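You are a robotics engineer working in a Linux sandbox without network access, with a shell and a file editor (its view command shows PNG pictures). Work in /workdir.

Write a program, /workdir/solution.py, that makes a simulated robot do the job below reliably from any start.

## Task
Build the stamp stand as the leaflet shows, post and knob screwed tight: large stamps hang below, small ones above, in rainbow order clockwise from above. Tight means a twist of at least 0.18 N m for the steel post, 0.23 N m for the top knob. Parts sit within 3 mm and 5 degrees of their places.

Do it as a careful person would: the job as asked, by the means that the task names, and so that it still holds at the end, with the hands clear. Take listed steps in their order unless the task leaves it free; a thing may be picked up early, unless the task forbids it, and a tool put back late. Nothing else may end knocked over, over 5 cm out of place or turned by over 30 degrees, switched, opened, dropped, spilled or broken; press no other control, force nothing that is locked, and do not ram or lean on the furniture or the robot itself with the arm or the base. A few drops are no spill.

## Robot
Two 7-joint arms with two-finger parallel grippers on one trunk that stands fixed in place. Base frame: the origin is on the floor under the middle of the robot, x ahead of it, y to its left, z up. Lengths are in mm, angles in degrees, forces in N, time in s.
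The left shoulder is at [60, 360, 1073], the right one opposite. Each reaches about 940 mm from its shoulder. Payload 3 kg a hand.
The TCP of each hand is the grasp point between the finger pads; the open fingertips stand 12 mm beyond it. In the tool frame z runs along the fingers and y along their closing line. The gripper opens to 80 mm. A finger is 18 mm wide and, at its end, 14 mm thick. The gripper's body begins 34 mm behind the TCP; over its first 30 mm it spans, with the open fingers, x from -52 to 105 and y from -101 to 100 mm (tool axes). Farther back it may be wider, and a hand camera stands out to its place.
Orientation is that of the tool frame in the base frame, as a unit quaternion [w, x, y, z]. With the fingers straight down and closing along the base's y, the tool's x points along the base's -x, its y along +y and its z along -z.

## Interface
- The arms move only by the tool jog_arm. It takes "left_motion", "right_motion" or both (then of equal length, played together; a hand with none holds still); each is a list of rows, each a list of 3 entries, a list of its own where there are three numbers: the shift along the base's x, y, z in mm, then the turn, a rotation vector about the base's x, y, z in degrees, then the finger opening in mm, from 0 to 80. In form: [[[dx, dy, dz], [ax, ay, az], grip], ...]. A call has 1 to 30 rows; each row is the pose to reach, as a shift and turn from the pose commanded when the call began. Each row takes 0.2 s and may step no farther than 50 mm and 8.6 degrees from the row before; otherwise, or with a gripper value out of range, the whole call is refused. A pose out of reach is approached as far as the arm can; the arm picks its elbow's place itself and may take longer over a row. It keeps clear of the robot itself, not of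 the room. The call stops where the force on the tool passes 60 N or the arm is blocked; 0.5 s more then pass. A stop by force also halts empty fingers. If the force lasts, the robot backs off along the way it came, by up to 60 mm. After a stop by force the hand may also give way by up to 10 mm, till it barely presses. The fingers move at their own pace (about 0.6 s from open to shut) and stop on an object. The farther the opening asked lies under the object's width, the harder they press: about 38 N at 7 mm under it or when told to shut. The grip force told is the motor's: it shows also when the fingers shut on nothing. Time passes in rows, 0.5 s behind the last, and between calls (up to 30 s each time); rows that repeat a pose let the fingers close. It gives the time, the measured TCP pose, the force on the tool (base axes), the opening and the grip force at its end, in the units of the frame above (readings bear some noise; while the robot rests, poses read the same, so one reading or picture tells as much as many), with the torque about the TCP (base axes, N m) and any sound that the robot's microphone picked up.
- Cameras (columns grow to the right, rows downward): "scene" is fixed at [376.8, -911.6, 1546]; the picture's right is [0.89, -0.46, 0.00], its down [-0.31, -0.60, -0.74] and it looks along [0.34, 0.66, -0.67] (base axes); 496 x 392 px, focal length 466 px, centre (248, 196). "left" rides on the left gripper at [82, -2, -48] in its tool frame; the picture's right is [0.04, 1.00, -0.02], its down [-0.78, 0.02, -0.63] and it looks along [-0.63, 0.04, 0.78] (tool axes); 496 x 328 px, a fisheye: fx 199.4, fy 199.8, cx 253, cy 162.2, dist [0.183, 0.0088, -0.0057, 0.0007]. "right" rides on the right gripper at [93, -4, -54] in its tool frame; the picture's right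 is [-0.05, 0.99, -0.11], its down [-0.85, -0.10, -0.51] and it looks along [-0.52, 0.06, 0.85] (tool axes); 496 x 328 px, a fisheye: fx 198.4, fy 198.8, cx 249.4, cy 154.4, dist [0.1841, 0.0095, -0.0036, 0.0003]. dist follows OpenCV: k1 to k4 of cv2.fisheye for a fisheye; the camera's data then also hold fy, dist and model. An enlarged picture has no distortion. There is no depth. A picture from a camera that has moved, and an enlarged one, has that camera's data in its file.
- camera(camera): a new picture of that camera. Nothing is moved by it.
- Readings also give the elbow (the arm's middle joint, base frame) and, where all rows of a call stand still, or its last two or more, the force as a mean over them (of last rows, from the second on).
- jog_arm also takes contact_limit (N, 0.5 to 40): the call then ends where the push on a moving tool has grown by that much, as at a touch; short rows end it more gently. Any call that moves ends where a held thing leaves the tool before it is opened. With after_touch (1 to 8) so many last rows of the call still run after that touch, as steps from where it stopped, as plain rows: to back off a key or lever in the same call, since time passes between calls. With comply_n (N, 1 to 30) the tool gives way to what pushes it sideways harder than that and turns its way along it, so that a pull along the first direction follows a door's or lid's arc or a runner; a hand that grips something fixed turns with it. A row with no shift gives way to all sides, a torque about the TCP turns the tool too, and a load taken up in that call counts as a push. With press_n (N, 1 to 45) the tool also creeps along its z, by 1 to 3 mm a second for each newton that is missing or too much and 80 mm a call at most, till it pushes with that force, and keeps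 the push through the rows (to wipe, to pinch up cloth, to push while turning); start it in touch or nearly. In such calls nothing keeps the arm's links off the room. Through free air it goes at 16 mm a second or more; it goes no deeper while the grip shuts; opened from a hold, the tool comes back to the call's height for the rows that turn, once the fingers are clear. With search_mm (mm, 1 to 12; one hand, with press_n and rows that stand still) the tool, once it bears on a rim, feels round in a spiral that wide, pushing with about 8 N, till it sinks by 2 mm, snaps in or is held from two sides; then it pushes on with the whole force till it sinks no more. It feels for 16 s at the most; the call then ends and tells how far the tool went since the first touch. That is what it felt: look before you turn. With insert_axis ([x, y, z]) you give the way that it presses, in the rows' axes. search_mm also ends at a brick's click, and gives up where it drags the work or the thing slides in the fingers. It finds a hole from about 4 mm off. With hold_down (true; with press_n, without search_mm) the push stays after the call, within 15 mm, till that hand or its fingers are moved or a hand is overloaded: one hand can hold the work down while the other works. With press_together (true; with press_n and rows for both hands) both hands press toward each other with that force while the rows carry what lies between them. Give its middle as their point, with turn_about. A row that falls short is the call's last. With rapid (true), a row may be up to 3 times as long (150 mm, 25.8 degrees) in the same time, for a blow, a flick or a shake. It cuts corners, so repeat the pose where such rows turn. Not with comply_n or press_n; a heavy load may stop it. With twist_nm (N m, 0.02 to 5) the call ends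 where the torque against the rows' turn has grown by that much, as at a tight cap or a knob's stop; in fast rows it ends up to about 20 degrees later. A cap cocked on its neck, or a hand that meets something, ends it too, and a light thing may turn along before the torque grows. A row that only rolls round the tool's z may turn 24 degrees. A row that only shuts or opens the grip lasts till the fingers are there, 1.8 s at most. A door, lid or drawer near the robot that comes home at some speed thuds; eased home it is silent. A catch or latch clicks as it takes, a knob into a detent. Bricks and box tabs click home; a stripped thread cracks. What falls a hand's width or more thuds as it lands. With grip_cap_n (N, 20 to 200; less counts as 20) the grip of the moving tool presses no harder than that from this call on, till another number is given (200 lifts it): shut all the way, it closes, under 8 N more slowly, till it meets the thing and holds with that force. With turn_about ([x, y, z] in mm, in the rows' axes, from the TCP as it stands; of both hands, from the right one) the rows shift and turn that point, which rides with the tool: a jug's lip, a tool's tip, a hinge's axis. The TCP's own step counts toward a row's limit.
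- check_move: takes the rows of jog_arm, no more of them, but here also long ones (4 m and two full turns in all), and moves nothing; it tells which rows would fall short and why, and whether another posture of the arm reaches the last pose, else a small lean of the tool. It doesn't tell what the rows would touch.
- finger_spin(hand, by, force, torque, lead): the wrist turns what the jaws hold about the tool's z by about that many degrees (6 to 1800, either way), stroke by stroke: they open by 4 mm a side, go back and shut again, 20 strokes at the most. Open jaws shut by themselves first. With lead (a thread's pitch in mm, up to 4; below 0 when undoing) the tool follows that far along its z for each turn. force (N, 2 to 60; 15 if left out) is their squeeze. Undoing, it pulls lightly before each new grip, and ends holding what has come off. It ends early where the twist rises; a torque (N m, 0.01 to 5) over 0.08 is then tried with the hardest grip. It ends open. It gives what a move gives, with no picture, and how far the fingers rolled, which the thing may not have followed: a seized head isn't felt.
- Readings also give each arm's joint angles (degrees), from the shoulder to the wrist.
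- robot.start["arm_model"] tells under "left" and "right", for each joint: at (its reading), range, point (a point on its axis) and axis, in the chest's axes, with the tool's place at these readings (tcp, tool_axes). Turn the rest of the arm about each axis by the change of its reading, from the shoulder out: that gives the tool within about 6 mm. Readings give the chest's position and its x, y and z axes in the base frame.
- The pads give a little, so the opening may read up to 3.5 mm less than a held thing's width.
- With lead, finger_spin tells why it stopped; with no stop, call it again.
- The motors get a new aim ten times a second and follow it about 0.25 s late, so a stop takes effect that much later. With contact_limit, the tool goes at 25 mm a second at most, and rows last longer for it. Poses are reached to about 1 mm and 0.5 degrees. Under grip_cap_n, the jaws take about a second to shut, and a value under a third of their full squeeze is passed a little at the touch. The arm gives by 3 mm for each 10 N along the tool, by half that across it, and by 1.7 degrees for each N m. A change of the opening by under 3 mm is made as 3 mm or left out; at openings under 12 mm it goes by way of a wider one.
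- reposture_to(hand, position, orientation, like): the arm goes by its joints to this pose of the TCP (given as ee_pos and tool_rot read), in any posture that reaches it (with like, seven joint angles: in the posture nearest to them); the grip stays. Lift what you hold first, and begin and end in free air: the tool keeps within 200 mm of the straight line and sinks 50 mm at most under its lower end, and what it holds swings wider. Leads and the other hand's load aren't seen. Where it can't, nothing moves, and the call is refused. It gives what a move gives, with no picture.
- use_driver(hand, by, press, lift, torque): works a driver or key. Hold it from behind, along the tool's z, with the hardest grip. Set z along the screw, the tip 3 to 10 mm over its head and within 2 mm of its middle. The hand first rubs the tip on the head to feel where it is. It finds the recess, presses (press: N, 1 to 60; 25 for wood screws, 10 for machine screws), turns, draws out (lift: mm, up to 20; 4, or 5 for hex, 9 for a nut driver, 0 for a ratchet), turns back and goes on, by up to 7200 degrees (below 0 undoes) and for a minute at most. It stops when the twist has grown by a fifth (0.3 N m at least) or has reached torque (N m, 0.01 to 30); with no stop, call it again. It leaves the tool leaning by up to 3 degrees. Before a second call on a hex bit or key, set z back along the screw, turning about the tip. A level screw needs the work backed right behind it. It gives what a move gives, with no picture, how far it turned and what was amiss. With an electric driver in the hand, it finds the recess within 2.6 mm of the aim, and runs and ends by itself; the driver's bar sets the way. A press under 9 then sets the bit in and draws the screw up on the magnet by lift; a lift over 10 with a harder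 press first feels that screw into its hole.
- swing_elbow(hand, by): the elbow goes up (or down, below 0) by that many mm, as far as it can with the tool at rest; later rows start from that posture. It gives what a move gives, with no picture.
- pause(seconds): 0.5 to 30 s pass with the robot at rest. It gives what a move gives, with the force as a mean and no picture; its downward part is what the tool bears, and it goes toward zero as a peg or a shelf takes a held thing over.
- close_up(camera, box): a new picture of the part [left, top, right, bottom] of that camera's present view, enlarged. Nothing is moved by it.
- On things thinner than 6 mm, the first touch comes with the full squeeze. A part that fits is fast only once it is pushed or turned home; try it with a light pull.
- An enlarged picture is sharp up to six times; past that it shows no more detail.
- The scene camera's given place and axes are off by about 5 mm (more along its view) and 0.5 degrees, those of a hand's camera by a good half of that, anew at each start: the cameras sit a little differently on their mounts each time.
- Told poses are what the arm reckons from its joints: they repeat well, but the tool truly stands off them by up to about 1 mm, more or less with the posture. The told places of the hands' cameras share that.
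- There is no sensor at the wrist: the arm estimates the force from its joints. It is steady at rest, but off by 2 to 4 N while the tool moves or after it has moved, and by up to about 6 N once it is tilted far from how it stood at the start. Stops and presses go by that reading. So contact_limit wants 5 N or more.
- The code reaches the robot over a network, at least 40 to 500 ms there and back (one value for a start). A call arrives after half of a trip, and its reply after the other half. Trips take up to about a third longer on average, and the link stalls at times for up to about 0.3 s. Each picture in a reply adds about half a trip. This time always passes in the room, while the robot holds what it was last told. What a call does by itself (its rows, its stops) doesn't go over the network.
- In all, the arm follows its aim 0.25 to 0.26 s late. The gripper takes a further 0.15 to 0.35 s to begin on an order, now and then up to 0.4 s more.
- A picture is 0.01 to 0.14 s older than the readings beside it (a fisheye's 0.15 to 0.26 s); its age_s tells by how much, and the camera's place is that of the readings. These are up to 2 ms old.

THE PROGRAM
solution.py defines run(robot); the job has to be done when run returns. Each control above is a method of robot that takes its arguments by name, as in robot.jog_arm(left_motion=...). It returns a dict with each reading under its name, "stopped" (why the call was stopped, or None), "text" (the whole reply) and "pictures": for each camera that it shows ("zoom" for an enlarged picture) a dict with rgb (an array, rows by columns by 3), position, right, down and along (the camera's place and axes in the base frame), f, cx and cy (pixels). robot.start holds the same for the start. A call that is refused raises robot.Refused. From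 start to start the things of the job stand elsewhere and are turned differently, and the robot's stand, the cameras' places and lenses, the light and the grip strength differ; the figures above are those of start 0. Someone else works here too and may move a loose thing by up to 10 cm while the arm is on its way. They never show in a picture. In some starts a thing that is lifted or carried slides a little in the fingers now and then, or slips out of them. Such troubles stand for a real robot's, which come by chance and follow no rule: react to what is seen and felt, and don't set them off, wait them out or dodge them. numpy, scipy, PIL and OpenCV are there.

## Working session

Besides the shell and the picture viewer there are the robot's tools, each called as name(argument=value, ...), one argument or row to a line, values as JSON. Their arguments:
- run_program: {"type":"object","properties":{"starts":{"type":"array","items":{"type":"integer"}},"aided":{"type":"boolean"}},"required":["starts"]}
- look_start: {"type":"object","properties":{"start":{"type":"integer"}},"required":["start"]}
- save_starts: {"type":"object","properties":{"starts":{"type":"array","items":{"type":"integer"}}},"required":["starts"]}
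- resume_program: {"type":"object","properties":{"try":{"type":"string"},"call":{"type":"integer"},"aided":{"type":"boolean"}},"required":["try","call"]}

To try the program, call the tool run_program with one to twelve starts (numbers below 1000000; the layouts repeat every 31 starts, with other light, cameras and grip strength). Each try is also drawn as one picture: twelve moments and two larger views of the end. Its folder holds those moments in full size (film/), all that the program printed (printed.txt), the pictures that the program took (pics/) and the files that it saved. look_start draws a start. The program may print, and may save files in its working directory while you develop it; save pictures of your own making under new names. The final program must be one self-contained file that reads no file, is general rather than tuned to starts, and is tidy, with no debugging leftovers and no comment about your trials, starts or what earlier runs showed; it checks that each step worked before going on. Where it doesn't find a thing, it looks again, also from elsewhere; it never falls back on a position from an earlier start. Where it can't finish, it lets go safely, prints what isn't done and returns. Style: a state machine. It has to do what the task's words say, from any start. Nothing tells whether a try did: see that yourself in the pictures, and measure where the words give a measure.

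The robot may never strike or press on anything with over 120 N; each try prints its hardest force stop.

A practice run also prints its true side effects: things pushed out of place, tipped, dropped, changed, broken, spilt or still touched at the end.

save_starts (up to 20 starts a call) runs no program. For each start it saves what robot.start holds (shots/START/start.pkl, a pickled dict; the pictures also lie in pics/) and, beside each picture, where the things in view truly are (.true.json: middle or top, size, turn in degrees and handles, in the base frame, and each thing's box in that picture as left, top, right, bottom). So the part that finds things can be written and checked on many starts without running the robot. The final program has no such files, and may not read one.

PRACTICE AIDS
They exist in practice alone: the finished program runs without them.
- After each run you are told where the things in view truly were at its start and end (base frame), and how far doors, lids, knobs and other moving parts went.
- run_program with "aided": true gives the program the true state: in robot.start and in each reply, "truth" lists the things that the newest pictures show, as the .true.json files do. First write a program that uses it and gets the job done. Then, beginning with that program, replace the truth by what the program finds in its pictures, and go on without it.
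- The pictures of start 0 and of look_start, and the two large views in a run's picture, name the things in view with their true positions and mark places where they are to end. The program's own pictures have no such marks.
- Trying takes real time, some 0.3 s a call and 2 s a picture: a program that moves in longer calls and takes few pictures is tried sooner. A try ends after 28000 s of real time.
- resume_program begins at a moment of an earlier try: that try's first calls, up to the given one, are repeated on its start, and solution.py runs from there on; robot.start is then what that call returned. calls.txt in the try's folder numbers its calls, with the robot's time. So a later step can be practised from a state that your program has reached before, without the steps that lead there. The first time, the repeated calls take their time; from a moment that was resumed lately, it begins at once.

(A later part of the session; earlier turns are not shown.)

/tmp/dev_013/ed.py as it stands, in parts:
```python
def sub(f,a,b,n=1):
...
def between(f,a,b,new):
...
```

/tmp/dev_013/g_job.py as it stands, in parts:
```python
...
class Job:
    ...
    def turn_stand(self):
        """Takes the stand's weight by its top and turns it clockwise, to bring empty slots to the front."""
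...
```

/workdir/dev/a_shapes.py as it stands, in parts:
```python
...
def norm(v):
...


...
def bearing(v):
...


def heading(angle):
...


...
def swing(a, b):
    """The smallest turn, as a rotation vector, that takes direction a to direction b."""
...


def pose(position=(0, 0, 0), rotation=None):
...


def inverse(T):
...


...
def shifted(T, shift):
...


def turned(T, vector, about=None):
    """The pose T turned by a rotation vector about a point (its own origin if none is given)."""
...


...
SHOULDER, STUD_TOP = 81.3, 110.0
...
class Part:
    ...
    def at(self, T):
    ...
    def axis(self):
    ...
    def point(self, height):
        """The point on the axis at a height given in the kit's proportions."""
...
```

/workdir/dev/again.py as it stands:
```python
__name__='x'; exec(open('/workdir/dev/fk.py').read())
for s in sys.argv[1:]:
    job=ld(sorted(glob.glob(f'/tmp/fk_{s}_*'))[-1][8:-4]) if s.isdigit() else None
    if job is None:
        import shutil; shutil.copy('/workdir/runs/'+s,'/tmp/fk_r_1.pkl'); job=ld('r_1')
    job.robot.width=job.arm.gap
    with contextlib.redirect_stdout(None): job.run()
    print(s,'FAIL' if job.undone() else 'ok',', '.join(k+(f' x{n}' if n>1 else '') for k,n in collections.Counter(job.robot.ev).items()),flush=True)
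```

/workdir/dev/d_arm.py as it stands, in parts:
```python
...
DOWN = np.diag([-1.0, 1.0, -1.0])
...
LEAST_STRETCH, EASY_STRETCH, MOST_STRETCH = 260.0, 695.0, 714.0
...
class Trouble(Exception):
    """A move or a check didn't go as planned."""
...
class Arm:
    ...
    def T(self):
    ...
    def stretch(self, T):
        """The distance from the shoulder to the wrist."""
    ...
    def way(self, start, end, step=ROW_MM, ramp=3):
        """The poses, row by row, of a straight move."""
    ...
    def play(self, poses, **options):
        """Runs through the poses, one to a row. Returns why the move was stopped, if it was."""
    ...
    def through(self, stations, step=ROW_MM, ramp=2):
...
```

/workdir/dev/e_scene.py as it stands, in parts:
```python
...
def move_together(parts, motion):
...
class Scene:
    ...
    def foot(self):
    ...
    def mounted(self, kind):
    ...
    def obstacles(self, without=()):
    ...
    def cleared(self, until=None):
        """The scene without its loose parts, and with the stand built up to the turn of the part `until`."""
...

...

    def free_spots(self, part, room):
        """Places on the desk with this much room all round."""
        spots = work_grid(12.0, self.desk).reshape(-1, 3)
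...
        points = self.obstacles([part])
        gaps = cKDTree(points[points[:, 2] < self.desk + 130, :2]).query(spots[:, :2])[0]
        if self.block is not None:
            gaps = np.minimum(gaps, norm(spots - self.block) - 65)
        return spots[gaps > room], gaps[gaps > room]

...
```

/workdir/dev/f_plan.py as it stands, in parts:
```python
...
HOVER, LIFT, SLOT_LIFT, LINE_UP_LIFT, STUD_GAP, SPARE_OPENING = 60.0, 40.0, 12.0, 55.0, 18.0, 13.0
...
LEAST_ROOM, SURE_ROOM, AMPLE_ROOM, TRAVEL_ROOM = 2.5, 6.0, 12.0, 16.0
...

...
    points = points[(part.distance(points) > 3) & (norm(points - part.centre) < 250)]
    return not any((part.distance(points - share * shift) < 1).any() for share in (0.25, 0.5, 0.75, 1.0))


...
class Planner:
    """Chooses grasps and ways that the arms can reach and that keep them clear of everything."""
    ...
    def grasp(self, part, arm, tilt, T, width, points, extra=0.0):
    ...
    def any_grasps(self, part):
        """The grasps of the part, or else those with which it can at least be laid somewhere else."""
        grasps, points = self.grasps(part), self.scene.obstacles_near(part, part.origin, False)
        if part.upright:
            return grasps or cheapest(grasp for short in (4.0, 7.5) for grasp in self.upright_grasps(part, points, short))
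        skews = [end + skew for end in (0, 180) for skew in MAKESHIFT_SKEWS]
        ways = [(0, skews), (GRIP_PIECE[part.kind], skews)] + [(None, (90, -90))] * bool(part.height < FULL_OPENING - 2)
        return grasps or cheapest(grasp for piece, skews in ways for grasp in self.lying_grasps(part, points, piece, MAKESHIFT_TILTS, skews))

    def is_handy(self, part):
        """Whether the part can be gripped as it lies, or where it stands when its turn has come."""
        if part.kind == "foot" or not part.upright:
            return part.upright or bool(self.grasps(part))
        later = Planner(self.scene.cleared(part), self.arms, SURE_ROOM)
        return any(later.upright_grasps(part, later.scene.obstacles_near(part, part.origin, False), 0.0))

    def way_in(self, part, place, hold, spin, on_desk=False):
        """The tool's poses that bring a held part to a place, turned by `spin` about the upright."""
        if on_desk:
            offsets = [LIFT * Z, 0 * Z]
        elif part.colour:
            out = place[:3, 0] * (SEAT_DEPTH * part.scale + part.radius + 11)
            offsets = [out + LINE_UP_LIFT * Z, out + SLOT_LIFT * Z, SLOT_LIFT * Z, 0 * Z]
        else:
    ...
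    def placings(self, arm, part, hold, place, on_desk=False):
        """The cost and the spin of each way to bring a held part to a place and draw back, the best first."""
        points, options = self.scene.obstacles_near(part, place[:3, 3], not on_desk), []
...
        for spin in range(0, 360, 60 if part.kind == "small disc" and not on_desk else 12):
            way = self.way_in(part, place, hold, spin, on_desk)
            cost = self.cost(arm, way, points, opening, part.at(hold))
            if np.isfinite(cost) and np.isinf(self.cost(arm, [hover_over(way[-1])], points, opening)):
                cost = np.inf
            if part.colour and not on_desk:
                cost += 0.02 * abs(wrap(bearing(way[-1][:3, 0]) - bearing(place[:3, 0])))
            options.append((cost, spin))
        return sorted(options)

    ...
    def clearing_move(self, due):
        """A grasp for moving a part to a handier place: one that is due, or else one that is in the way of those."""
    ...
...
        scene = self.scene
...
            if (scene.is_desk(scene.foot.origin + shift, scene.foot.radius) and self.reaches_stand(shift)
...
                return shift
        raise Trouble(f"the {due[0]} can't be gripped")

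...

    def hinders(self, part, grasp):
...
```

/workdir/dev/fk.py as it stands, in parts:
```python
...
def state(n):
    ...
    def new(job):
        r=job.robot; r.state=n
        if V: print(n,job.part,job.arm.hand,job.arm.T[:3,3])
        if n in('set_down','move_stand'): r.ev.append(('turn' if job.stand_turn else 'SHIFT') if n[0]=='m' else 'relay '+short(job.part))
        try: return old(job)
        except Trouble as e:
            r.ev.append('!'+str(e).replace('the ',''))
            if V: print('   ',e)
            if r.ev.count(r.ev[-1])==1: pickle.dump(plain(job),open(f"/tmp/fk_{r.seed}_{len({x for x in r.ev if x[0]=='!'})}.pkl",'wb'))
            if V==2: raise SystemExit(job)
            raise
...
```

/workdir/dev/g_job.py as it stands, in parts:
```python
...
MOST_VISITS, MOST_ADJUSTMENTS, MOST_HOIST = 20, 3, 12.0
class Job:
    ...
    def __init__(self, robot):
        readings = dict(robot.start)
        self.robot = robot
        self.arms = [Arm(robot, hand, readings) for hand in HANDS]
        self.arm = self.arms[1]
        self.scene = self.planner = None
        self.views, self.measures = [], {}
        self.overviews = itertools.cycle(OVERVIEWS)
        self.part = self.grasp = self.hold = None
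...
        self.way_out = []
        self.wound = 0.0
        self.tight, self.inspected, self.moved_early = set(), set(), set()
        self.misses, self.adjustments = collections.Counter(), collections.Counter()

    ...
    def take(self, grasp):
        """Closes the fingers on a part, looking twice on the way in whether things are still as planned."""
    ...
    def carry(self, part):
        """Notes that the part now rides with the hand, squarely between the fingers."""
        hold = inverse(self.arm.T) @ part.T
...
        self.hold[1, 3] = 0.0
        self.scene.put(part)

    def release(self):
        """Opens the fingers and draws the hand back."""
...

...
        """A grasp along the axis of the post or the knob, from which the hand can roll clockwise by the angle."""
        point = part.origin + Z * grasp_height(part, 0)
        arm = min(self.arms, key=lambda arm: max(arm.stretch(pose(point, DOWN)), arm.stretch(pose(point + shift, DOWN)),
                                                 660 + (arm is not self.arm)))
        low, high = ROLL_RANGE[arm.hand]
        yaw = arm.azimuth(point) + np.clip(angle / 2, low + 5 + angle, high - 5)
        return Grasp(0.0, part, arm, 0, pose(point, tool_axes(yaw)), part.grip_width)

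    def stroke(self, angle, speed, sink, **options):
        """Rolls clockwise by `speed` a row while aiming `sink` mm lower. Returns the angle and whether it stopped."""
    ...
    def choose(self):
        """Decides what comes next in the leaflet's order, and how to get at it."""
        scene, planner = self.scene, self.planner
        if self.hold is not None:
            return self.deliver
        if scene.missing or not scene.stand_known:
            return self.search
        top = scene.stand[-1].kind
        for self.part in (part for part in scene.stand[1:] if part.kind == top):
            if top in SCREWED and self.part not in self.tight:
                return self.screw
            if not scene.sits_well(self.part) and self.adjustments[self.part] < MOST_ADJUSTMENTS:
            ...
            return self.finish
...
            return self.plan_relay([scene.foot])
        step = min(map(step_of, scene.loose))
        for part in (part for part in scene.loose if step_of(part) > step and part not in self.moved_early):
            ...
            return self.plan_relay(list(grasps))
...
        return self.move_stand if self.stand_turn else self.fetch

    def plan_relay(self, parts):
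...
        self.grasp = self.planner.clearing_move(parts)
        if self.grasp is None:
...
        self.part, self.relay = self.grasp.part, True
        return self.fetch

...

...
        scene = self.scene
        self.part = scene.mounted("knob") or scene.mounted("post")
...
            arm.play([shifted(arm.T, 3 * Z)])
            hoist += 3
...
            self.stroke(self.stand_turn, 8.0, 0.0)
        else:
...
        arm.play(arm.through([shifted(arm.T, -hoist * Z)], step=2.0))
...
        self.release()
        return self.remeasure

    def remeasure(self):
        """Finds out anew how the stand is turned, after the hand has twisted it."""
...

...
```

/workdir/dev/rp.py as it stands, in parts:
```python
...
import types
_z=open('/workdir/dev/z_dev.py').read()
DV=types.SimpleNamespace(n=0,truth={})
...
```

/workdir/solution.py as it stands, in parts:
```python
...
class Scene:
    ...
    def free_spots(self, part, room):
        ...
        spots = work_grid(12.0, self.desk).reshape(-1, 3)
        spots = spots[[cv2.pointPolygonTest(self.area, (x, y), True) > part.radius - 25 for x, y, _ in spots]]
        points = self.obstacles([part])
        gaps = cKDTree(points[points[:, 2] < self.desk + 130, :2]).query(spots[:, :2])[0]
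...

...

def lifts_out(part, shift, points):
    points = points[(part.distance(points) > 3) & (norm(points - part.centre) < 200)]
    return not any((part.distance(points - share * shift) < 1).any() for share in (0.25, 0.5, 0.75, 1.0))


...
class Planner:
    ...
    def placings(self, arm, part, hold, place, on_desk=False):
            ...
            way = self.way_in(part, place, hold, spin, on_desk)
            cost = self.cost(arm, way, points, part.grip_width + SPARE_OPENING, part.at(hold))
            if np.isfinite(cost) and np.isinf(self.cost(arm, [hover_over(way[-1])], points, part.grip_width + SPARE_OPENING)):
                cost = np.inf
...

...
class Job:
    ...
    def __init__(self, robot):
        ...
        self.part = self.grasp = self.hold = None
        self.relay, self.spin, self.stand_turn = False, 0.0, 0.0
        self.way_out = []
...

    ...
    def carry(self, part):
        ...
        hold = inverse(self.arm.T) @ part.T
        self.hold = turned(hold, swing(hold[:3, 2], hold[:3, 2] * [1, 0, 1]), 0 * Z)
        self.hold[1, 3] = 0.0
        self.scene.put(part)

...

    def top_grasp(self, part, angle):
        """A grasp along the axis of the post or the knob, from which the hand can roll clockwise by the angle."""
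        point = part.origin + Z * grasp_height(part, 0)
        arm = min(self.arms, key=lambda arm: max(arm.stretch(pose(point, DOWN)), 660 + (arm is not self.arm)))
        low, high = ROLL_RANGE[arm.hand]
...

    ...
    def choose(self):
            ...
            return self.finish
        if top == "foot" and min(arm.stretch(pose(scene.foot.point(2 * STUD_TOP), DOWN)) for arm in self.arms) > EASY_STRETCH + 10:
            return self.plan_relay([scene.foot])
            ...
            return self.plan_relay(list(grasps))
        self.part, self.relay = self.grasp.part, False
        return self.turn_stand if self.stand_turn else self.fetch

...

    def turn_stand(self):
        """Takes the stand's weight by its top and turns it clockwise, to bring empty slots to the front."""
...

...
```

```bash
cd /workdir/dev && export OMP_NUM_THREADS=1 OPENBLAS_NUM_THREADS=1; cat > /tmp/e.py <<'E'
exec(open('ed.py').read())
f='f_plan.py'
sub(f,'lifts_out(','slides_freely(',3)
sub(f,'''def slides_freely(part, shift, points):
''','''def slides_freely(part, shift, points):
    """Whether the part can be shifted past the points. Those that it already touches don't count."""
''')
sub(f,'(norm(points - part.centre) < 200)','(norm(points - part.centre) < 250)')
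sub(f,'''                return grasp
        raise Trouble(f"the {due[0]} can't be gripped")
''','''                return grasp
        return None

    def stand_shift(self, due):
        """A shift of the whole stand over free desk, after which one of the parts can be gripped."""
        scene = self.scene
        points, later = scene.obstacles(scene.stand), Planner(scene.cleared(), self.arms, SURE_ROOM)
        for length, angle in itertools.product((50, 90, 130), range(0, 360, 20)) if scene.mounted("post") else ():
            shift = length * heading(angle)
            later.scene.stand = [part.at(shifted(part.T, shift)) for part in scene.stand]
            if (scene.is_desk(scene.foot.origin + shift, scene.foot.radius) and later.reaches_stand()
                    and all(slides_freely(part, shift * 1.1, points) for part in scene.stand) and any(map(later.any_grasps, due))):
                return shift
        raise Trouble(f"the {due[0]} can't be gripped")

    def reaches_stand(self):
        """Whether a hand can work from straight above at the top of the stand."""
        return any(arm.stretch(pose(self.scene.foot.point(2 * STUD_TOP), DOWN)) < EASY_STRETCH + 10 for arm in self.arms)
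''')
sub(f,'''        for spin in range(0, 360, 60 if''','''        opening = (arm.gap if on_desk else part.grip_width) + SPARE_OPENING
        for spin in range(0, 360, 60 if''')
sub(f,'points, part.grip_width + SPARE_OPENING, part.at(hold))','points, opening, part.at(hold))')
sub(f,'points, part.grip_width + SPARE_OPENING)):','points, opening)):')
f='e_scene.py'
sub(f,'''        spots = spots[[cv2.pointPolygonTest(self.area, (x, y), True) > part.radius - 25 for x, y, _ in spots]]
''','''        spots = spots[[self.is_desk(spot, part.radius) for spot in spots]]
''')
sub(f,'''    def free_spots(''','''    def is_desk(self, spot, radius):
        return cv2.pointPolygonTest(self.area, tuple(spot[:2]), True) > radius - 25

    def free_spots(''')
f='g_job.py'
sub(f,'''        self.hold = turned(hold, swing(hold[:3, 2], hold[:3, 2] * [1, 0, 1]), 0 * Z)
''','''        axis = hold[:3, 2]
        self.hold = turned(hold, swing(axis, axis * (Y if abs(axis[1]) > 0.8 else X + Z)), 0 * Z)
''')
between(f,'''        if top == "foot" and min(''','''
            return self.plan_relay([scene.foot])''','''        if top == "foot" and not planner.reaches_stand():''')
sub(f,'''        self.grasp = self.planner.clearing_move(parts)
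''','''        """Gets ready to move one of the parts to a handier place, or something that is in their way."""
        self.grasp = self.planner.clearing_move(parts)
        if self.grasp is None:
            self.stand_turn, self.stand_shift = 0.0, self.planner.stand_shift(parts)
            return self.move_stand
''')
sub(f,'''        self.part, self.relay = self.grasp.part, False
        return self.turn_stand if''','''        self.part, self.relay, self.stand_shift = self.grasp.part, False, 0 * Z
        return self.move_stand if''')
sub(f,'self.relay, self.spin, self.stand_turn = False, 0.0, 0.0','self.relay, self.spin, self.stand_turn, self.stand_shift = False, 0.0, 0.0, 0 * Z')
between(f,'    def turn_stand(self):','    def remeasure(self):','''    def move_stand(self):
        """Takes the stand's weight by its top, and turns empty slots to the front or shifts it aside."""
        scene = self.scene
        self.part = scene.mounted("knob") or scene.mounted("post")
        self.take(self.top_grasp(self.part, self.stand_turn, self.stand_shift))
        arm, start, hoist = self.arm, self.arm.T, 0.0
        while hoist < MOST_HOIST and arm.T[2, 3] < start[2, 3] + 1:
            arm.play([shifted(arm.T, 3 * Z)])
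            hoist += 3
        if self.stand_turn:
            self.stroke(self.stand_turn, 8.0, 0.0)
        else:
            arm.play(arm.through([shifted(arm.T, self.stand_shift)], step=6.0))
        arm.play(arm.through([shifted(arm.T, -hoist * Z)], step=2.0))
        motion = arm.T @ inverse(start)
        move_together(scene.stand, turned(pose((arm.T - start)[:3, 3] * [1, 1, 0]), Z * bearing(motion[:3, 0]), arm.T[:3, 3]))
        self.release()
        return self.remeasure

''')
sub(f,'''    def top_grasp(self, part, angle):''','''    def top_grasp(self, part, angle, shift=0 * Z):''')
sub(f,'''key=lambda arm: max(arm.stretch(pose(point, DOWN)), 660 + (arm is not self.arm)))''','''key=lambda arm: max(arm.stretch(pose(point, DOWN)), arm.stretch(pose(point + shift, DOWN)),
                                                 660 + (arm is not self.arm)))''')
sub('f_plan.py','''    def reaches_stand(self):
        """Whether a hand can work from straight above at the top of the stand."""
        return any(arm.stretch(pose(self.scene.foot.point(2 * STUD_TOP), DOWN)) < EASY_STRETCH + 10 for arm in self.arms)
''','''    def reaches_stand(self, shift=0 * Z):
        """Whether a hand can work from straight above at the top of the stand, before and after a shift."""
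        top = pose(self.scene.foot.point(2 * STUD_TOP), DOWN)
        return any(max(arm.stretch(top), arm.stretch(shifted(top, shift))) < EASY_STRETCH + 10 for arm in self.arms)
''')
sub('f_plan.py','later.reaches_stand()','self.reaches_stand(shift)')
for g in ('z_dev.py','fk.py'):
    s=open(g).read().replace('turn_stand','move_stand').replace("'turn' if n[0]=='t'","('turn' if job.stand_turn else 'SHIFT') if n[0]=='m'"); open(g,'w').write(s)
s=open('tr').read().replace('TURN_STAND','MOVE_STAND'); open('tr','w').write(s)
E
python3 /tmp/e.py; python3 again.py 100 102 105 107 108 > /tmp/a.txt 2>&1 & python3 again.py 117 118 119 121 2>&1 | tail -5; wait; tail -6 /tmp/a.txt; ./mk STOP_TIME=2000 && echo built
```

```text
117 ok SHIFT, relay Sblue
118 ok SHIFT, relay knob x2, relay Syellow
119 ok SHIFT, turn
121 ok SHIFT, relay Lyellow
100 ok SHIFT, relay Sorange
102 ok SHIFT, relay Sblue
105 ok relay Lyellow
107 ok SHIFT x2, relay Sgreen, relay Lorange, turn
108 ok relay knob, relay Sgreen
built
```

run_program(
  starts=[0,1,4,5,6,7,8,9,11,12,13,15],
  aided=true,
)

```text
start 0: the program ran to its end; ended at 1236 s after 637 calls; force stops 0; side effects: none; picture: runs/015_start0/film.png
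truly, at the start (base frame, mm): stamp stand foot middle [663.0, -42.0, 806.0], turned -103.0 degrees; large slotted disc middle [552.0, 104.0, 761.0], turned -56.0 degrees; large red stamp middle [522.0, -48.0, 787.0], turned -106.0 degrees; large orange stamp middle [764.0, -322.0, 787.0], turned -53.0 degrees; large yellow stamp middle [678.0, -327.0, 787.0], turned 82.0 degrees; large green stamp middle [587.0, -311.0, 787.0], turned 92.0 degrees; large blue stamp middle [911.0, -284.0, 787.0], turned -138.0 degrees; large purple stamp middle [689.0, -191.0, 787.0], turned 121.0 degrees; small slotted disc middle [772.0, -549.0, 761.0], turned 142.0 degrees; small red stamp middle [721.0, -406.0, 787.0], turned 118.0 degrees; small orange stamp middle [696.0, -245.0, 787.0], turned 12.0 degrees; small yellow stamp middle [577.0, -195.0, 787.0], turned -62.0 degrees; small green stamp middle [633.0, -233.0, 787.0], turned -23.0 degrees; small blue stamp middle [598.0, -447.0, 787.0], turned 61.0 degrees; small purple stamp middle [677.0, -435.0, 787.0], turned -94.0 degrees; steel post middle [682.0, 143.0, 817.0], turned 39.0 degrees
truly, at the end (base frame, mm): stamp stand foot middle [669.0, -40.0, 806.0], turned 79.0 degrees; large slotted disc middle [669.0, -39.0, 839.0], turned 113.0 degrees; large red stamp middle [615.0, -64.0, 822.0], turned -119.0 degrees; large orange stamp middle [621.0, -4.0, 822.0], turned 98.0 degrees; large yellow stamp middle [676.0, 19.0, 822.0], turned -26.0 degrees; large green stamp middle [722.0, -16.0, 822.0], turned -65.0 degrees; large blue stamp middle [717.0, -74.0, 822.0], turned -30.0 degrees; large purple stamp middle [663.0, -98.0, 822.0], turned -179.0 degrees; small slotted disc middle [670.0, -40.0, 932.0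], turned 172.0 degrees; small red stamp middle [628.0, -56.0, 915.0], turned 153.0 degrees; small orange stamp middle [633.0, -11.0, 915.0], turned -38.0 degrees; small yellow stamp middle [677.0, 5.0, 915.0], turned -111.0 degrees; small green stamp middle [713.0, -23.0, 915.0], turned 132.0 degrees; small blue stamp middle [707.0, -68.0, 915.0], turned -156.0 degrees; small purple stamp middle [664.0, -85.0, 915.0], turned 1.0 degrees; steel post middle [669.0, -40.0, 899.0], turned -52.0 degrees
The stamp stand is built.

start 1: the program ran to its end; ended at 1013 s after 606 calls; force stops 0; side effects: none; picture: runs/015_start1/film.png
truly, at the start (base frame, mm): stamp stand foot middle [610.0, -168.0, 798.0], turned -122.0 degrees; large slotted disc middle [517.0, 55.0, 749.0], turned -77.0 degrees; large red stamp middle [480.0, -417.0, 778.0], turned 72.0 degrees; large orange stamp middle [771.0, -421.0, 778.0], turned -112.0 degrees; large yellow stamp middle [467.0, -234.0, 778.0], turned 45.0 degrees; large green stamp middle [787.0, -512.0, 778.0], turned 14.0 degrees; large blue stamp middle [669.0, -384.0, 778.0], turned -89.0 degrees; large purple stamp middle [602.0, -305.0, 778.0], turned -128.0 degrees; small slotted disc middle [535.0, -589.0, 749.0], turned -159.0 degrees; small red stamp middle [707.0, -571.0, 778.0], turned 144.0 degrees; small orange stamp middle [436.0, -68.0, 778.0], turned -120.0 degrees; small yellow stamp middle [618.0, -443.0, 778.0], turned 119.0 degrees; small green stamp middle [601.0, -389.0, 778.0], turned -156.0 degrees; small blue stamp middle [442.0, -350.0, 778.0], turned 109.0 degrees; small purple stamp middle [512.0, -299.0, 778.0], turned -160.0 degrees; steel post middle [658.0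, 59.0, 810.0], turned -132.0 degrees
truly, at the end (base frame, mm): stamp stand foot middle [617.0, -160.0, 798.0], turned 50.0 degrees; large slotted disc middle [617.0, -161.0, 834.0], turned 83.0 degrees; large red stamp middle [553.0, -153.0, 815.0], turned 77.0 degrees; large orange stamp middle [592.0, -102.0, 816.0], turned 109.0 degrees; large yellow stamp middle [655.0, -109.0, 816.0], turned -92.0 degrees; large green stamp middle [681.0, -168.0, 816.0], turned -160.0 degrees; large blue stamp middle [643.0, -219.0, 816.0], turned 38.0 degrees; large purple stamp middle [579.0, -213.0, 816.0], turned 118.0 degrees; small slotted disc middle [617.0, -161.0, 936.0], turned -97.0 degrees; small red stamp middle [568.0, -155.0, 917.0], turned -107.0 degrees; small orange stamp middle [599.0, -115.0, 917.0], turned -127.0 degrees; small yellow stamp middle [648.0, -120.0, 917.0], turned 172.0 degrees; small green stamp middle [666.0, -167.0, 917.0], turned 41.0 degrees; small blue stamp middle [636.0, -206.0, 917.0], turned -130.0 degrees; small purple stamp middle [587.0, -200.0, 917.0], turned -142.0 degrees; steel post middle [617.0, -160.0, 900.0], turned 64.0 degrees
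The stamp stand is built.

start 4: the program ran to its end; ended at 627 s after 435 calls; force stops 0; side effects: none; picture: runs/015_start4/film.png
truly, at the start (base frame, mm): stamp stand foot middle [512.0, -200.0, 806.0], turned -96.0 degrees; large slotted disc middle [404.0, 33.0, 757.0], turned 33.0 degrees; large red stamp middle [436.0, -338.0, 786.0], turned -77.0 degrees; large orange stamp middle [664.0, -464.0, 786.0], turned -28.0 degrees; large yellow stamp middle [362.0, -155.0, 786.0], turned 179.0 degrees; large green stamp middle [376.0, -284.0, 786.0], turned -96.0 degrees; large blue stamp middle [619.0, -524.0, 786.0], turned -95.0 degrees; large purple stamp middle [388.0, -630.0, 786.0], turned -57.0 degrees; small slotted disc middle [553.0, -703.0, 757.0], turned -153.0 degrees; small red stamp middle [508.0, -338.0, 786.0], turned -80.0 degrees; small orange stamp middle [566.0, -84.0, 786.0], turned -3.0 degrees; small yellow stamp middle [389.0, -396.0, 786.0], turned -177.0 degrees; small green stamp middle [477.0, -415.0, 786.0], turned -156.0 degrees; small blue stamp middle [595.0, -308.0, 786.0], turned 137.0 degrees; small purple stamp middle [598.0, -432.0, 786.0], turned -161.0 degrees; steel post middle [566.0, 59.0, 819.0], turned -7.0 degrees
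truly, at the end (base frame, mm): stamp stand foot middle [513.0, -203.0, 806.0], turned 133.0 degrees; large slotted disc middle [512.0, -203.0, 843.0], turned -110.0 degrees; large red stamp middle [462.0, -246.0, 824.0], turned -97.0 degrees; large orange stamp middle [451.0, -180.0, 824.0], turned -49.0 degrees; large yellow stamp middle [500.0, -139.0, 824.0], turned 134.0 degrees; large green stamp middle [563.0, -162.0, 824.0], turned 110.0 degrees; large blue stamp middle [574.0, -225.0, 824.0], turned 117.0 degrees; large purple stamp middle [523.0, -268.0, 824.0], turned -147.0 degrees; small slotted disc middle [512.0, -203.0, 947.0], turned -110.0 degrees; small red stamp middle [508.0, -338.0, 786.0], turned -80.0 degrees; small orange stamp middle [566.0, -84.0, 786.0], turned -3.0 degrees; small yellow stamp middle [389.0, -396.0, 786.0], turned -177.0 degrees; small green stamp middle [477.0, -415.0, 786.0], turned -156.0 degrees; small blue stamp middle [577.0, -361.0, 786.0], turned 137.0 degrees; small purple stamp middle [598.0, -432.0, 786.0], turned -161.0 degrees; steel post middle [513.0, -203.0, 910.0], turned -113.0 degrees
Giving up: the knob can't be gripped.
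Not done: the small orange stamp isn't on the stand; the small red stamp isn't on the stand; the small yellow stamp isn't on the stand; the small green stamp isn't on the stand; the small purple stamp isn't on the stand; the knob isn't on the stand; the small blue stamp isn't on the stand.

start 5: the program ran to its end; ended at 974 s after 610 calls; force stops 0; side effects: none; picture: runs/015_start5/film.png
truly, at the start (base frame, mm): stamp stand foot middle [655.0, -62.0, 817.0], turned 91.0 degrees; large slotted disc middle [602.0, 134.0, 768.0], turned -5.0 degrees; large red stamp middle [664.0, -246.0, 797.0], turned -109.0 degrees; large orange stamp middle [737.0, -310.0, 797.0], turned -85.0 degrees; large yellow stamp middle [898.0, -355.0, 797.0], turned 3.0 degrees; large green stamp middle [838.0, -405.0, 797.0], turned 5.0 degrees; large blue stamp middle [655.0, -355.0, 797.0], turned 97.0 degrees; large purple stamp middle [800.0, -176.0, 797.0], turned -46.0 degrees; small slotted disc middle [780.0, -581.0, 768.0], turned -73.0 degrees; small red stamp middle [822.0, -296.0, 797.0], turned -114.0 degrees; small orange stamp middle [732.0, -434.0, 797.0], turned -175.0 degrees; small yellow stamp middle [677.0, -294.0, 797.0], turned -88.0 degrees; small green stamp middle [800.0, -77.0, 797.0], turned 54.0 degrees; small blue stamp middle [599.0, -237.0, 797.0], turned 132.0 degrees; small purple stamp middle [748.0, -241.0, 797.0], turned 101.0 degrees; steel post middle [743.0, 170.0, 829.0], turned 28.0 degrees
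truly, at the end (base frame, mm): stamp stand foot middle [660.0, -62.0, 817.0], turned 30.0 degrees; large slotted disc middle [660.0, -63.0, 853.0], turned -78.0 degrees; large red stamp middle [704.0, -112.0, 835.0], turned -133.0 degrees; large orange stamp middle [640.0, -124.0, 835.0], turned -13.0 degrees; large yellow stamp middle [597.0, -76.0, 835.0], turned -21.0 degrees; large green stamp middle [616.0, -14.0, 835.0], turned -19.0 degrees; large blue stamp middle [680.0, -2.0, 835.0], turned -11.0 degrees; large purple stamp middle [724.0, -50.0, 835.0], turned -153.0 degrees; small slotted disc middle [660.0, -63.0, 956.0], turned -84.0 degrees; small red stamp middle [689.0, -104.0, 937.0], turned -1.0 degrees; small orange stamp middle [638.0, -110.0, 937.0], turned -84.0 degrees; small yellow stamp middle [611.0, -69.0, 937.0], turned -94.0 degrees; small green stamp middle [631.0, -22.0, 937.0], turned -120.0 degrees; small blue stamp middle [681.0, -17.0, 937.0], turned -7.0 degrees; small purple stamp middle [711.0, -58.0, 937.0], turned 70.0 degrees; steel post middle [660.0, -62.0, 919.0], turned -1.0 degrees
Not done: the small disc is off its place.

start 6: the program ran to its end; ended at 592 s after 390 calls; force stops 0; side effects: none; picture: runs/015_start6/film.png
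truly, at the start (base frame, mm): stamp stand foot middle [710.0, -58.0, 804.0], turned -93.0 degrees; large slotted disc middle [597.0, 144.0, 757.0], turned -89.0 degrees; large red stamp middle [761.0, -241.0, 785.0], turned -68.0 degrees; large orange stamp middle [938.0, -293.0, 785.0], turned -135.0 degrees; large yellow stamp middle [693.0, -217.0, 785.0], turned -59.0 degrees; large green stamp middle [706.0, -274.0, 785.0], turned 173.0 degrees; large blue stamp middle [824.0, -243.0, 785.0], turned -82.0 degrees; large purple stamp middle [683.0, -376.0, 785.0], turned 130.0 degrees; small slotted disc middle [707.0, -531.0, 757.0], turned 35.0 degrees; small red stamp middle [873.0, -330.0, 785.0], turned -101.0 degrees; small orange stamp middle [609.0, -22.0, 785.0], turned -159.0 degrees; small yellow stamp middle [774.0, -361.0, 785.0], turned 64.0 degrees; small green stamp middle [734.0, 92.0, 785.0], turned 51.0 degrees; small blue stamp middle [582.0, -212.0, 785.0], turned 115.0 degrees; small purple stamp middle [580.0, -101.0, 785.0], turned 39.0 degrees; steel post middle [736.0, 208.0, 816.0], turned 91.0 degrees
truly, at the end (base frame, mm): stamp stand foot middle [712.0, -57.0, 804.0], turned -33.0 degrees; large slotted disc middle [713.0, -56.0, 839.0], turned -39.0 degrees; large red stamp middle [752.0, -7.0, 821.0], turned 140.0 degrees; large orange stamp middle [774.0, -67.0, 821.0], turned -63.0 degrees; large yellow stamp middle [736.0, -115.0, 821.0], turned -44.0 degrees; large green stamp middle [673.0, -105.0, 821.0], turned -147.0 degrees; large blue stamp middle [652.0, -46.0, 821.0], turned -79.0 degrees; large purple stamp middle [689.0, 2.0, 821.0], turned 50.0 degrees; small slotted disc middle [713.0, -57.0, 937.0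], turned 81.0 degrees; small red stamp middle [873.0, -330.0, 785.0], turned -101.0 degrees; small orange stamp middle [609.0, -22.0, 785.0], turned -159.0 degrees; small yellow stamp middle [774.0, -361.0, 785.0], turned 64.0 degrees; small green stamp middle [734.0, 92.0, 785.0], turned 51.0 degrees; small blue stamp middle [582.0, -212.0, 785.0], turned 115.0 degrees; small purple stamp middle [580.0, -101.0, 785.0], turned 39.0 degrees; steel post middle [712.0, -57.0, 902.0], turned -11.0 degrees
Giving up: the knob can't be gripped.
Not done: the small orange stamp isn't on the stand; the small yellow stamp isn't on the stand; the small green stamp isn't on the stand; the small purple stamp isn't on the stand; the small blue stamp isn't on the stand; the small red stamp isn't on the stand; the knob isn't on the stand.

start 7: the program ran to its end; ended at 696 s after 553 calls; force stops 0; side effects: none; picture: runs/015_start7/film.png
truly, at the start (base frame, mm): stamp stand foot middle [678.0, -68.0, 811.0], turned -56.0 degrees; large slotted disc middle [519.0, 126.0, 766.0], turned -54.0 degrees; large red stamp middle [504.0, -208.0, 793.0], turned 7.0 degrees; large orange stamp middle [932.0, -243.0, 793.0], turned -122.0 degrees; large yellow stamp middle [684.0, -188.0, 793.0], turned -58.0 degrees; large green stamp middle [579.0, -341.0, 793.0], turned -55.0 degrees; large blue stamp middle [647.0, -325.0, 793.0], turned -138.0 degrees; large purple stamp middle [785.0, -251.0, 793.0], turned -81.0 degrees; small slotted disc middle [701.0, -445.0, 766.0], turned 22.0 degrees; small red stamp middle [755.0, -180.0, 793.0], turned 154.0 degrees; small orange stamp middle [537.0, -2.0, 793.0], turned -60.0 degrees; small yellow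 stamp middle [620.0, -248.0, 793.0], turned -107.0 degrees; small green stamp middle [747.0, -305.0, 793.0], turned -110.0 degrees; small blue stamp middle [551.0, -177.0, 793.0], turned -128.0 degrees; small purple stamp middle [593.0, -204.0, 793.0], turned -70.0 degrees; steel post middle [661.0, 190.0, 822.0], turned 136.0 degrees
truly, at the end (base frame, mm): stamp stand foot middle [617.0, 116.0, 817.0], turned -108.0 degrees; large slotted disc middle [615.0, 114.0, 850.0], turned -106.0 degrees; large red stamp middle [504.0, -208.0, 793.0], turned 7.0 degrees; large orange stamp middle [932.0, -243.0, 793.0], turned -122.0 degrees; large yellow stamp middle [569.0, 69.0, 827.0], turned -109.0 degrees; large green stamp middle [560.0, 130.0, 830.0], turned -60.0 degrees; large blue stamp middle [601.0, 171.0, 836.0], turned 147.0 degrees; large purple stamp middle [660.0, 155.0, 839.0], turned 162.0 degrees; small slotted disc middle [701.0, -445.0, 766.0], turned 22.0 degrees; small red stamp middle [755.0, -180.0, 793.0], turned 154.0 degrees; small orange stamp middle [493.0, -121.0, 793.0], turned -72.0 degrees; small yellow stamp middle [620.0, -248.0, 793.0], turned -107.0 degrees; small green stamp middle [747.0, -305.0, 793.0], turned -110.0 degrees; small blue stamp middle [551.0, -177.0, 793.0], turned -128.0 degrees; small purple stamp middle [593.0, -204.0, 793.0], turned -70.0 degrees; steel post middle [611.0, 110.0, 910.0], turned -99.0 degrees
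Giving up: things have moved near the post.
Not done: the small disc isn't on the stand; the large orange stamp isn't on the stand; the large red stamp isn't on the stand; the small yellow stamp isn't on the stand; the small red stamp isn't on the stand; the small green stamp isn't on the stand; the small blue stamp isn't on the stand; the small purple stamp isn't on the stand; the knob isn't on the stand; the small orange stamp isn't on the stand.

start 8: the program ran to its end; ended at 1070 s after 657 calls; force stops 0; side effects: none; picture: runs/015_start8/film.png
truly, at the start (base frame, mm): stamp stand foot middle [724.0, -109.0, 805.0], turned -63.0 degrees; large slotted disc middle [613.0, 92.0, 756.0], turned -79.0 degrees; large red stamp middle [633.0, -290.0, 785.0], turned -43.0 degrees; large orange stamp middle [940.0, -386.0, 785.0], turned 105.0 degrees; large yellow stamp middle [584.0, -145.0, 785.0], turned 50.0 degrees; large green stamp middle [610.0, -235.0, 785.0], turned 8.0 degrees; large blue stamp middle [771.0, -355.0, 785.0], turned 167.0 degrees; large purple stamp middle [729.0, -258.0, 785.0], turned -104.0 degrees; small slotted disc middle [925.0, -539.0, 756.0], turned 154.0 degrees; small red stamp middle [655.0, -492.0, 785.0], turned 78.0 degrees; small orange stamp middle [813.0, -289.0, 785.0], turned -67.0 degrees; small yellow stamp middle [825.0, -244.0, 785.0], turned 50.0 degrees; small green stamp middle [595.0, -376.0, 785.0], turned 3.0 degrees; small blue stamp middle [613.0, -436.0, 785.0], turned -69.0 degrees; small purple stamp middle [766.0, -445.0, 785.0], turned -13.0 degrees; steel post middle [738.0, 184.0, 817.0], turned 41.0 degrees
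truly, at the end (base frame, mm): stamp stand foot middle [723.0, -109.0, 805.0], turned 144.0 degrees; large slotted disc middle [723.0, -108.0, 840.0], turned 116.0 degrees; large red stamp middle [666.0, -135.0, 822.0], turned -29.0 degrees; large orange stamp middle [669.0, -72.0, 822.0], turned 25.0 degrees; large yellow stamp middle [727.0, -43.0, 822.0], turned -92.0 degrees; large green stamp middle [781.0, -80.0, 822.0], turned -132.0 degrees; large blue stamp middle [775.0, -145.0, 822.0], turned -20.0 degrees; large purple stamp middle [717.0, -172.0, 822.0], turned 7.0 degrees; small slotted disc middle [723.0, -108.0, 941.0], turned 108.0 degrees; small red stamp middle [677.0, -122.0, 922.0], turned 108.0 degrees; small orange stamp middle [686.0, -74.0, 922.0], turned -165.0 degrees; small yellow stamp middle [733.0, -58.0, 922.0], turned 128.0 degrees; small green stamp middle [771.0, -92.0, 922.0], turned 11.0 degrees; small blue stamp middle [759.0, -140.0, 922.0], turned 69.0 degrees; small purple stamp middle [713.0, -155.0, 922.0], turned 89.0 degrees; steel post middle [723.0, -109.0, 905.0], turned 1.0 degrees
Not done: the small disc is off its place.

start 9: the program ran to its end; ended at 1069 s after 578 calls; force stops 0; side effects: none; picture: runs/015_start9/film.png
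truly, at the start (base frame, mm): stamp stand foot middle [636.0, -96.0, 794.0], turned -74.0 degrees; large slotted disc middle [526.0, 79.0, 749.0], turned -90.0 degrees; large red stamp middle [803.0, -452.0, 776.0], turned 140.0 degrees; large orange stamp middle [545.0, -339.0, 776.0], turned 175.0 degrees; large yellow stamp middle [669.0, -342.0, 776.0], turned 42.0 degrees; large green stamp middle [683.0, -452.0, 776.0], turned -5.0 degrees; large blue stamp middle [646.0, -203.0, 776.0], turned -170.0 degrees; large purple stamp middle [497.0, -173.0, 776.0], turned 40.0 degrees; small slotted disc middle [726.0, -573.0, 749.0], turned -121.0 degrees; small red stamp middle [586.0, -264.0, 776.0], turned 112.0 degrees; small orange stamp middle [850.0, -372.0, 776.0], turned -95.0 degrees; small yellow stamp middle [597.0, -195.0, 776.0], turned -46.0 degrees; small green stamp middle [613.0, -381.0, 776.0], turned 108.0 degrees; small blue stamp middle [556.0, -468.0, 776.0], turned 2.0 degrees; small purple stamp middle [502.0, -235.0, 776.0], turned 132.0 degrees; steel post middle [657.0, 113.0, 806.0], turned -149.0 degrees
truly, at the end (base frame, mm): stamp stand foot middle [640.0, -100.0, 794.0], turned 166.0 degrees; large slotted disc middle [640.0, -100.0, 828.0], turned 136.0 degrees; large red stamp middle [598.0, -143.0, 811.0], turned -174.0 degrees; large orange stamp middle [582.0, -88.0, 811.0], turned 151.0 degrees; large yellow stamp middle [622.0, -44.0, 811.0], turned -103.0 degrees; large green stamp middle [680.0, -58.0, 811.0], turned -100.0 degrees; large blue stamp middle [697.0, -114.0, 811.0], turned -111.0 degrees; large purple stamp middle [656.0, -156.0, 811.0], turned -100.0 degrees; small slotted disc middle [640.0,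 -100.0, 922.0], turned -106.0 degrees; small red stamp middle [607.0, -132.0, 904.0], turned 109.0 degrees; small orange stamp middle [595.0, -87.0, 904.0], turned -135.0 degrees; small yellow stamp middle [629.0, -55.0, 904.0], turned -158.0 degrees; small green stamp middle [675.0, -68.0, 904.0], turned 139.0 degrees; small blue stamp middle [684.0, -111.0, 904.0], turned 178.0 degrees; small purple stamp middle [651.0, -145.0, 904.0], turned -148.0 degrees; steel post middle [640.0, -100.0, 888.0], turned -127.0 degrees
The stamp stand is built.

start 11: the program ran to its end; ended at 1128 s after 634 calls; force stops 0; side effects: none; picture: runs/015_start11/film.png
truly, at the start (base frame, mm): stamp stand foot middle [722.0, -105.0, 814.0], turned -85.0 degrees; large slotted disc middle [607.0, 98.0, 767.0], turned -29.0 degrees; large red stamp middle [748.0, -450.0, 795.0], turned 110.0 degrees; large orange stamp middle [638.0, -233.0, 795.0], turned -158.0 degrees; large yellow stamp middle [778.0, -255.0, 795.0], turned 10.0 degrees; large green stamp middle [887.0, -382.0, 795.0], turned -112.0 degrees; large blue stamp middle [786.0, -341.0, 795.0], turned 125.0 degrees; large purple stamp middle [626.0, -338.0, 795.0], turned 124.0 degrees; small slotted disc middle [831.0, -556.0, 767.0], turned -14.0 degrees; small red stamp middle [843.0, -197.0, 795.0], turned 116.0 degrees; small orange stamp middle [692.0, -293.0, 795.0], turned 142.0 degrees; small yellow stamp middle [734.0, -368.0, 795.0], turned -6.0 degrees; small green stamp middle [951.0, -400.0, 795.0], turned 125.0 degrees; small blue stamp middle [854.0, -235.0, 795.0], turned 14.0 degrees; small purple stamp middle [599.0, -103.0, 795.0], turned 169.0 degrees; steel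 post middle [760.0, 188.0, 826.0], turned -169.0 degrees
truly, at the end (base frame, mm): stamp stand foot middle [719.0, -105.0, 814.0], turned 42.0 degrees; large slotted disc middle [718.0, -104.0, 850.0], turned 73.0 degrees; large red stamp middle [704.0, -44.0, 831.0], turned -27.0 degrees; large orange stamp middle [764.0, -62.0, 831.0], turned 6.0 degrees; large yellow stamp middle [778.0, -123.0, 832.0], turned 78.0 degrees; large green stamp middle [733.0, -164.0, 832.0], turned -9.0 degrees; large blue stamp middle [675.0, -147.0, 832.0], turned -167.0 degrees; large purple stamp middle [660.0, -87.0, 832.0], turned 95.0 degrees; small slotted disc middle [719.0, -104.0, 948.0], turned -47.0 degrees; small red stamp middle [708.0, -56.0, 930.0], turned -41.0 degrees; small orange stamp middle [754.0, -72.0, 930.0], turned 29.0 degrees; small yellow stamp middle [767.0, -118.0, 930.0], turned -36.0 degrees; small green stamp middle [730.0, -153.0, 930.0], turned -131.0 degrees; small blue stamp middle [684.0, -136.0, 930.0], turned -2.0 degrees; small purple stamp middle [674.0, -90.0, 930.0], turned 127.0 degrees; steel post middle [719.0, -105.0, 913.0], turned 13.0 degrees
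The stamp stand is built.

start 12: the program ran to its end; ended at 1072 s after 687 calls; force stops 0; side effects: none; picture: runs/015_start12/film.png
truly, at the start (base frame, mm): stamp stand foot middle [559.0, -168.0, 804.0], turned 166.0 degrees; large slotted disc middle [479.0, 46.0, 759.0], turned -72.0 degrees; large red stamp middle [550.0, -309.0, 785.0], turned -54.0 degrees; large orange stamp middle [630.0, -414.0, 785.0], turned 77.0 degrees; large yellow stamp middle [626.0, -322.0, 785.0], turned 29.0 degrees; large green stamp middle [445.0, -373.0, 785.0], turned 79.0 degrees; large blue stamp middle [426.0, -126.0, 785.0], turned 60.0 degrees; large purple stamp middle [724.0, -440.0, 785.0], turned 11.0 degrees; small slotted disc middle [700.0, -639.0, 759.0], turned -52.0 degrees; small red stamp middle [425.0, -209.0, 785.0], turned 175.0 degrees; small orange stamp middle [432.0, -298.0, 785.0], turned -10.0 degrees; small yellow stamp middle [519.0, -535.0, 785.0], turned -171.0 degrees; small green stamp middle [442.0, -252.0, 785.0], turned 90.0 degrees; small blue stamp middle [544.0, -445.0, 785.0], turned -171.0 degrees; small purple stamp middle [547.0, -377.0, 785.0], turned -124.0 degrees; steel post middle [608.0, 57.0, 815.0], turned 56.0 degrees
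truly, at the end (base frame, mm): stamp stand foot middle [561.0, -169.0, 804.0], turned -89.0 degrees; large slotted disc middle [562.0, -169.0, 837.0], turned 20.0 degrees; large red stamp middle [540.0, -115.0, 820.0], turned 141.0 degrees; large orange stamp middle [598.0, -123.0, 820.0], turned -111.0 degrees; large yellow stamp middle [620.0, -178.0, 820.0], turned 129.0 degrees; large green stamp middle [584.0, -224.0, 820.0], turned 179.0 degrees; large blue stamp middle [525.0, -216.0, 820.0], turned 172.0 degrees; large purple stamp middle [503.0, -161.0, 820.0], turned 110.0 degrees; small slotted disc middle [562.0, -169.0, 931.0], turned 138.0 degrees; small red stamp middle [547.0, -125.0, 914.0], turned 103.0 degrees; small orange stamp middle [591.0, -134.0, 914.0], turned -153.0 degrees; small yellow stamp middle [607.0, -177.0, 914.0], turned -144.0 degrees; small green stamp middle [576.0, -212.0, 914.0], turned 162.0 degrees; small blue stamp middle [531.0, -204.0, 914.0], turned 177.0 degrees; small purple stamp middle [516.0, -160.0, 914.0], turned 62.0 degrees; steel post middle [561.0, -169.0, 898.0], turned -80.0 degrees
The stamp stand is built.

start 13: the program ran to its end; ended at 1164 s after 645 calls; force stops 0; side effects: none; picture: runs/015_start13/film.png
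truly, at the start (base frame, mm): stamp stand foot middle [649.0, -198.0, 793.0], turned -74.0 degrees; large slotted disc middle [559.0, 39.0, 750.0], turned -73.0 degrees; large red stamp middle [539.0, -162.0, 776.0], turned -142.0 degrees; large orange stamp middle [601.0, -457.0, 776.0], turned 1.0 degrees; large yellow stamp middle [512.0, -552.0, 776.0], turned -70.0 degrees; large green stamp middle [542.0, -368.0, 776.0], turned 34.0 degrees; large blue stamp middle [683.0, -433.0, 776.0], turned -91.0 degrees; large purple stamp middle [791.0, -500.0, 776.0], turned -23.0 degrees; small slotted disc middle [676.0, -667.0, 750.0], turned 130.0 degrees; small red stamp middle [492.0, -420.0, 776.0], turned 46.0 degrees; small orange stamp middle [585.0, -537.0, 776.0], turned 162.0 degrees; small yellow stamp middle [662.0, -349.0, 776.0], turned -29.0 degrees; small green stamp middle [477.0, -232.0, 776.0], turned 80.0 degrees; small blue stamp middle [653.0, -526.0, 776.0], turned 77.0 degrees; small purple stamp middle [705.0, -302.0, 776.0], turned -73.0 degrees; steel post middle [695.0, 48.0, 804.0], turned 148.0 degrees
truly, at the end (base frame, mm): stamp stand foot middle [651.0, -196.0, 793.0], turned 74.0 degrees; large slotted disc middle [651.0, -196.0, 825.0], turned 49.0 degrees; large red stamp middle [607.0, -159.0, 809.0], turned -136.0 degrees; large orange stamp middle [662.0, -138.0, 809.0], turned -64.0 degrees; large yellow stamp middle [704.0, -176.0, 809.0], turned 155.0 degrees; large green stamp middle [695.0, -232.0, 809.0], turned 40.0 degrees; large blue stamp middle [641.0, -252.0, 809.0], turned 14.0 degrees; large purple stamp middle [596.0, -216.0, 809.0], turned -149.0 degrees; small slotted disc middle [651.0, -196.0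, 916.0], turned 164.0 degrees; small red stamp middle [621.0, -163.0, 899.0], turned 13.0 degrees; small orange stamp middle [663.0, -153.0, 899.0], turned -125.0 degrees; small yellow stamp middle [694.0, -185.0, 899.0], turned 104.0 degrees; small green stamp middle [682.0, -227.0, 899.0], turned -147.0 degrees; small blue stamp middle [638.0, -239.0, 899.0], turned 163.0 degrees; small purple stamp middle [607.0, -206.0, 899.0], turned -108.0 degrees; steel post middle [651.0, -196.0, 884.0], turned -66.0 degrees
Not done: the small disc is off its place.

start 15: the program ran to its end; ended at 148 s after 126 calls; force stops 0; side effects: stamp small green on the floor; picture: runs/015_start15/film.png
truly, at the start (base frame, mm): stamp stand foot middle [709.0, -42.0, 805.0], turned -82.0 degrees; large slotted disc middle [608.0, 174.0, 758.0], turned -86.0 degrees; large red stamp middle [707.0, -378.0, 786.0], turned -55.0 degrees; large orange stamp middle [641.0, -297.0, 786.0], turned -95.0 degrees; large yellow stamp middle [593.0, -52.0, 786.0], turned -129.0 degrees; large green stamp middle [834.0, -306.0, 786.0], turned -102.0 degrees; large blue stamp middle [801.0, -220.0, 786.0], turned -96.0 degrees; large purple stamp middle [746.0, -224.0, 786.0], turned -95.0 degrees; small slotted disc middle [819.0, -507.0, 758.0], turned 30.0 degrees; small red stamp middle [881.0, -255.0, 786.0], turned -64.0 degrees; small orange stamp middle [612.0, -100.0, 786.0], turned -25.0 degrees; small yellow stamp middle [625.0, -184.0, 786.0], turned -175.0 degrees; small green stamp middle [582.0, 18.0, 786.0], turned 125.0 degrees; small blue stamp middle [725.0, -149.0, 786.0], turned 152.0 degrees; small purple stamp middle [719.0, -312.0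, 786.0], turned 104.0 degrees; steel post middle [747.0, 177.0, 817.0], turned 147.0 degrees
truly, at the end (base frame, mm): stamp stand foot middle [709.0, -42.0, 805.0], turned -82.0 degrees; large slotted disc middle [666.0, 55.0, 767.0], turned -104.0 degrees; large red stamp middle [707.0, -378.0, 786.0], turned -55.0 degrees; large orange stamp middle [641.0, -297.0, 786.0], turned -95.0 degrees; large yellow stamp middle [593.0, -52.0, 786.0], turned -129.0 degrees; large green stamp middle [834.0, -306.0, 786.0], turned -102.0 degrees; large blue stamp middle [801.0, -220.0, 786.0], turned -96.0 degrees; large purple stamp middle [746.0, -224.0, 786.0], turned -95.0 degrees; small slotted disc middle [819.0, -507.0, 758.0], turned 30.0 degrees; small red stamp middle [881.0, -255.0, 786.0], turned -64.0 degrees; small orange stamp middle [612.0, -100.0, 786.0], turned -25.0 degrees; small yellow stamp middle [625.0, -184.0, 786.0], turned -175.0 degrees; small green stamp middle [391.0, -16.0, 12.0], turned -66.0 degrees; small blue stamp middle [725.0, -149.0, 786.0], turned 152.0 degrees; small purple stamp middle [719.0, -312.0, 786.0], turned 104.0 degrees; steel post middle [747.0, 177.0, 817.0], turned 147.0 degrees
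Giving up: the large disc can't be gripped.
Not done: the small disc isn't on the stand; the large yellow stamp isn't on the stand; the large red stamp isn't on the stand; the large orange stamp isn't on the stand; the large green stamp isn't on the stand; the large purple stamp isn't on the stand; the large blue stamp isn't on the stand; the small yellow stamp isn't on the stand; the small orange stamp isn't on the stand; the small red stamp isn't on the stand; the small blue stamp isn't on the stand; the small purple stamp isn't on the stand; the post isn't on the stand; the knob isn't on the stand; the large disc isn't on the stand; the small green stamp isn't on the stand.
```

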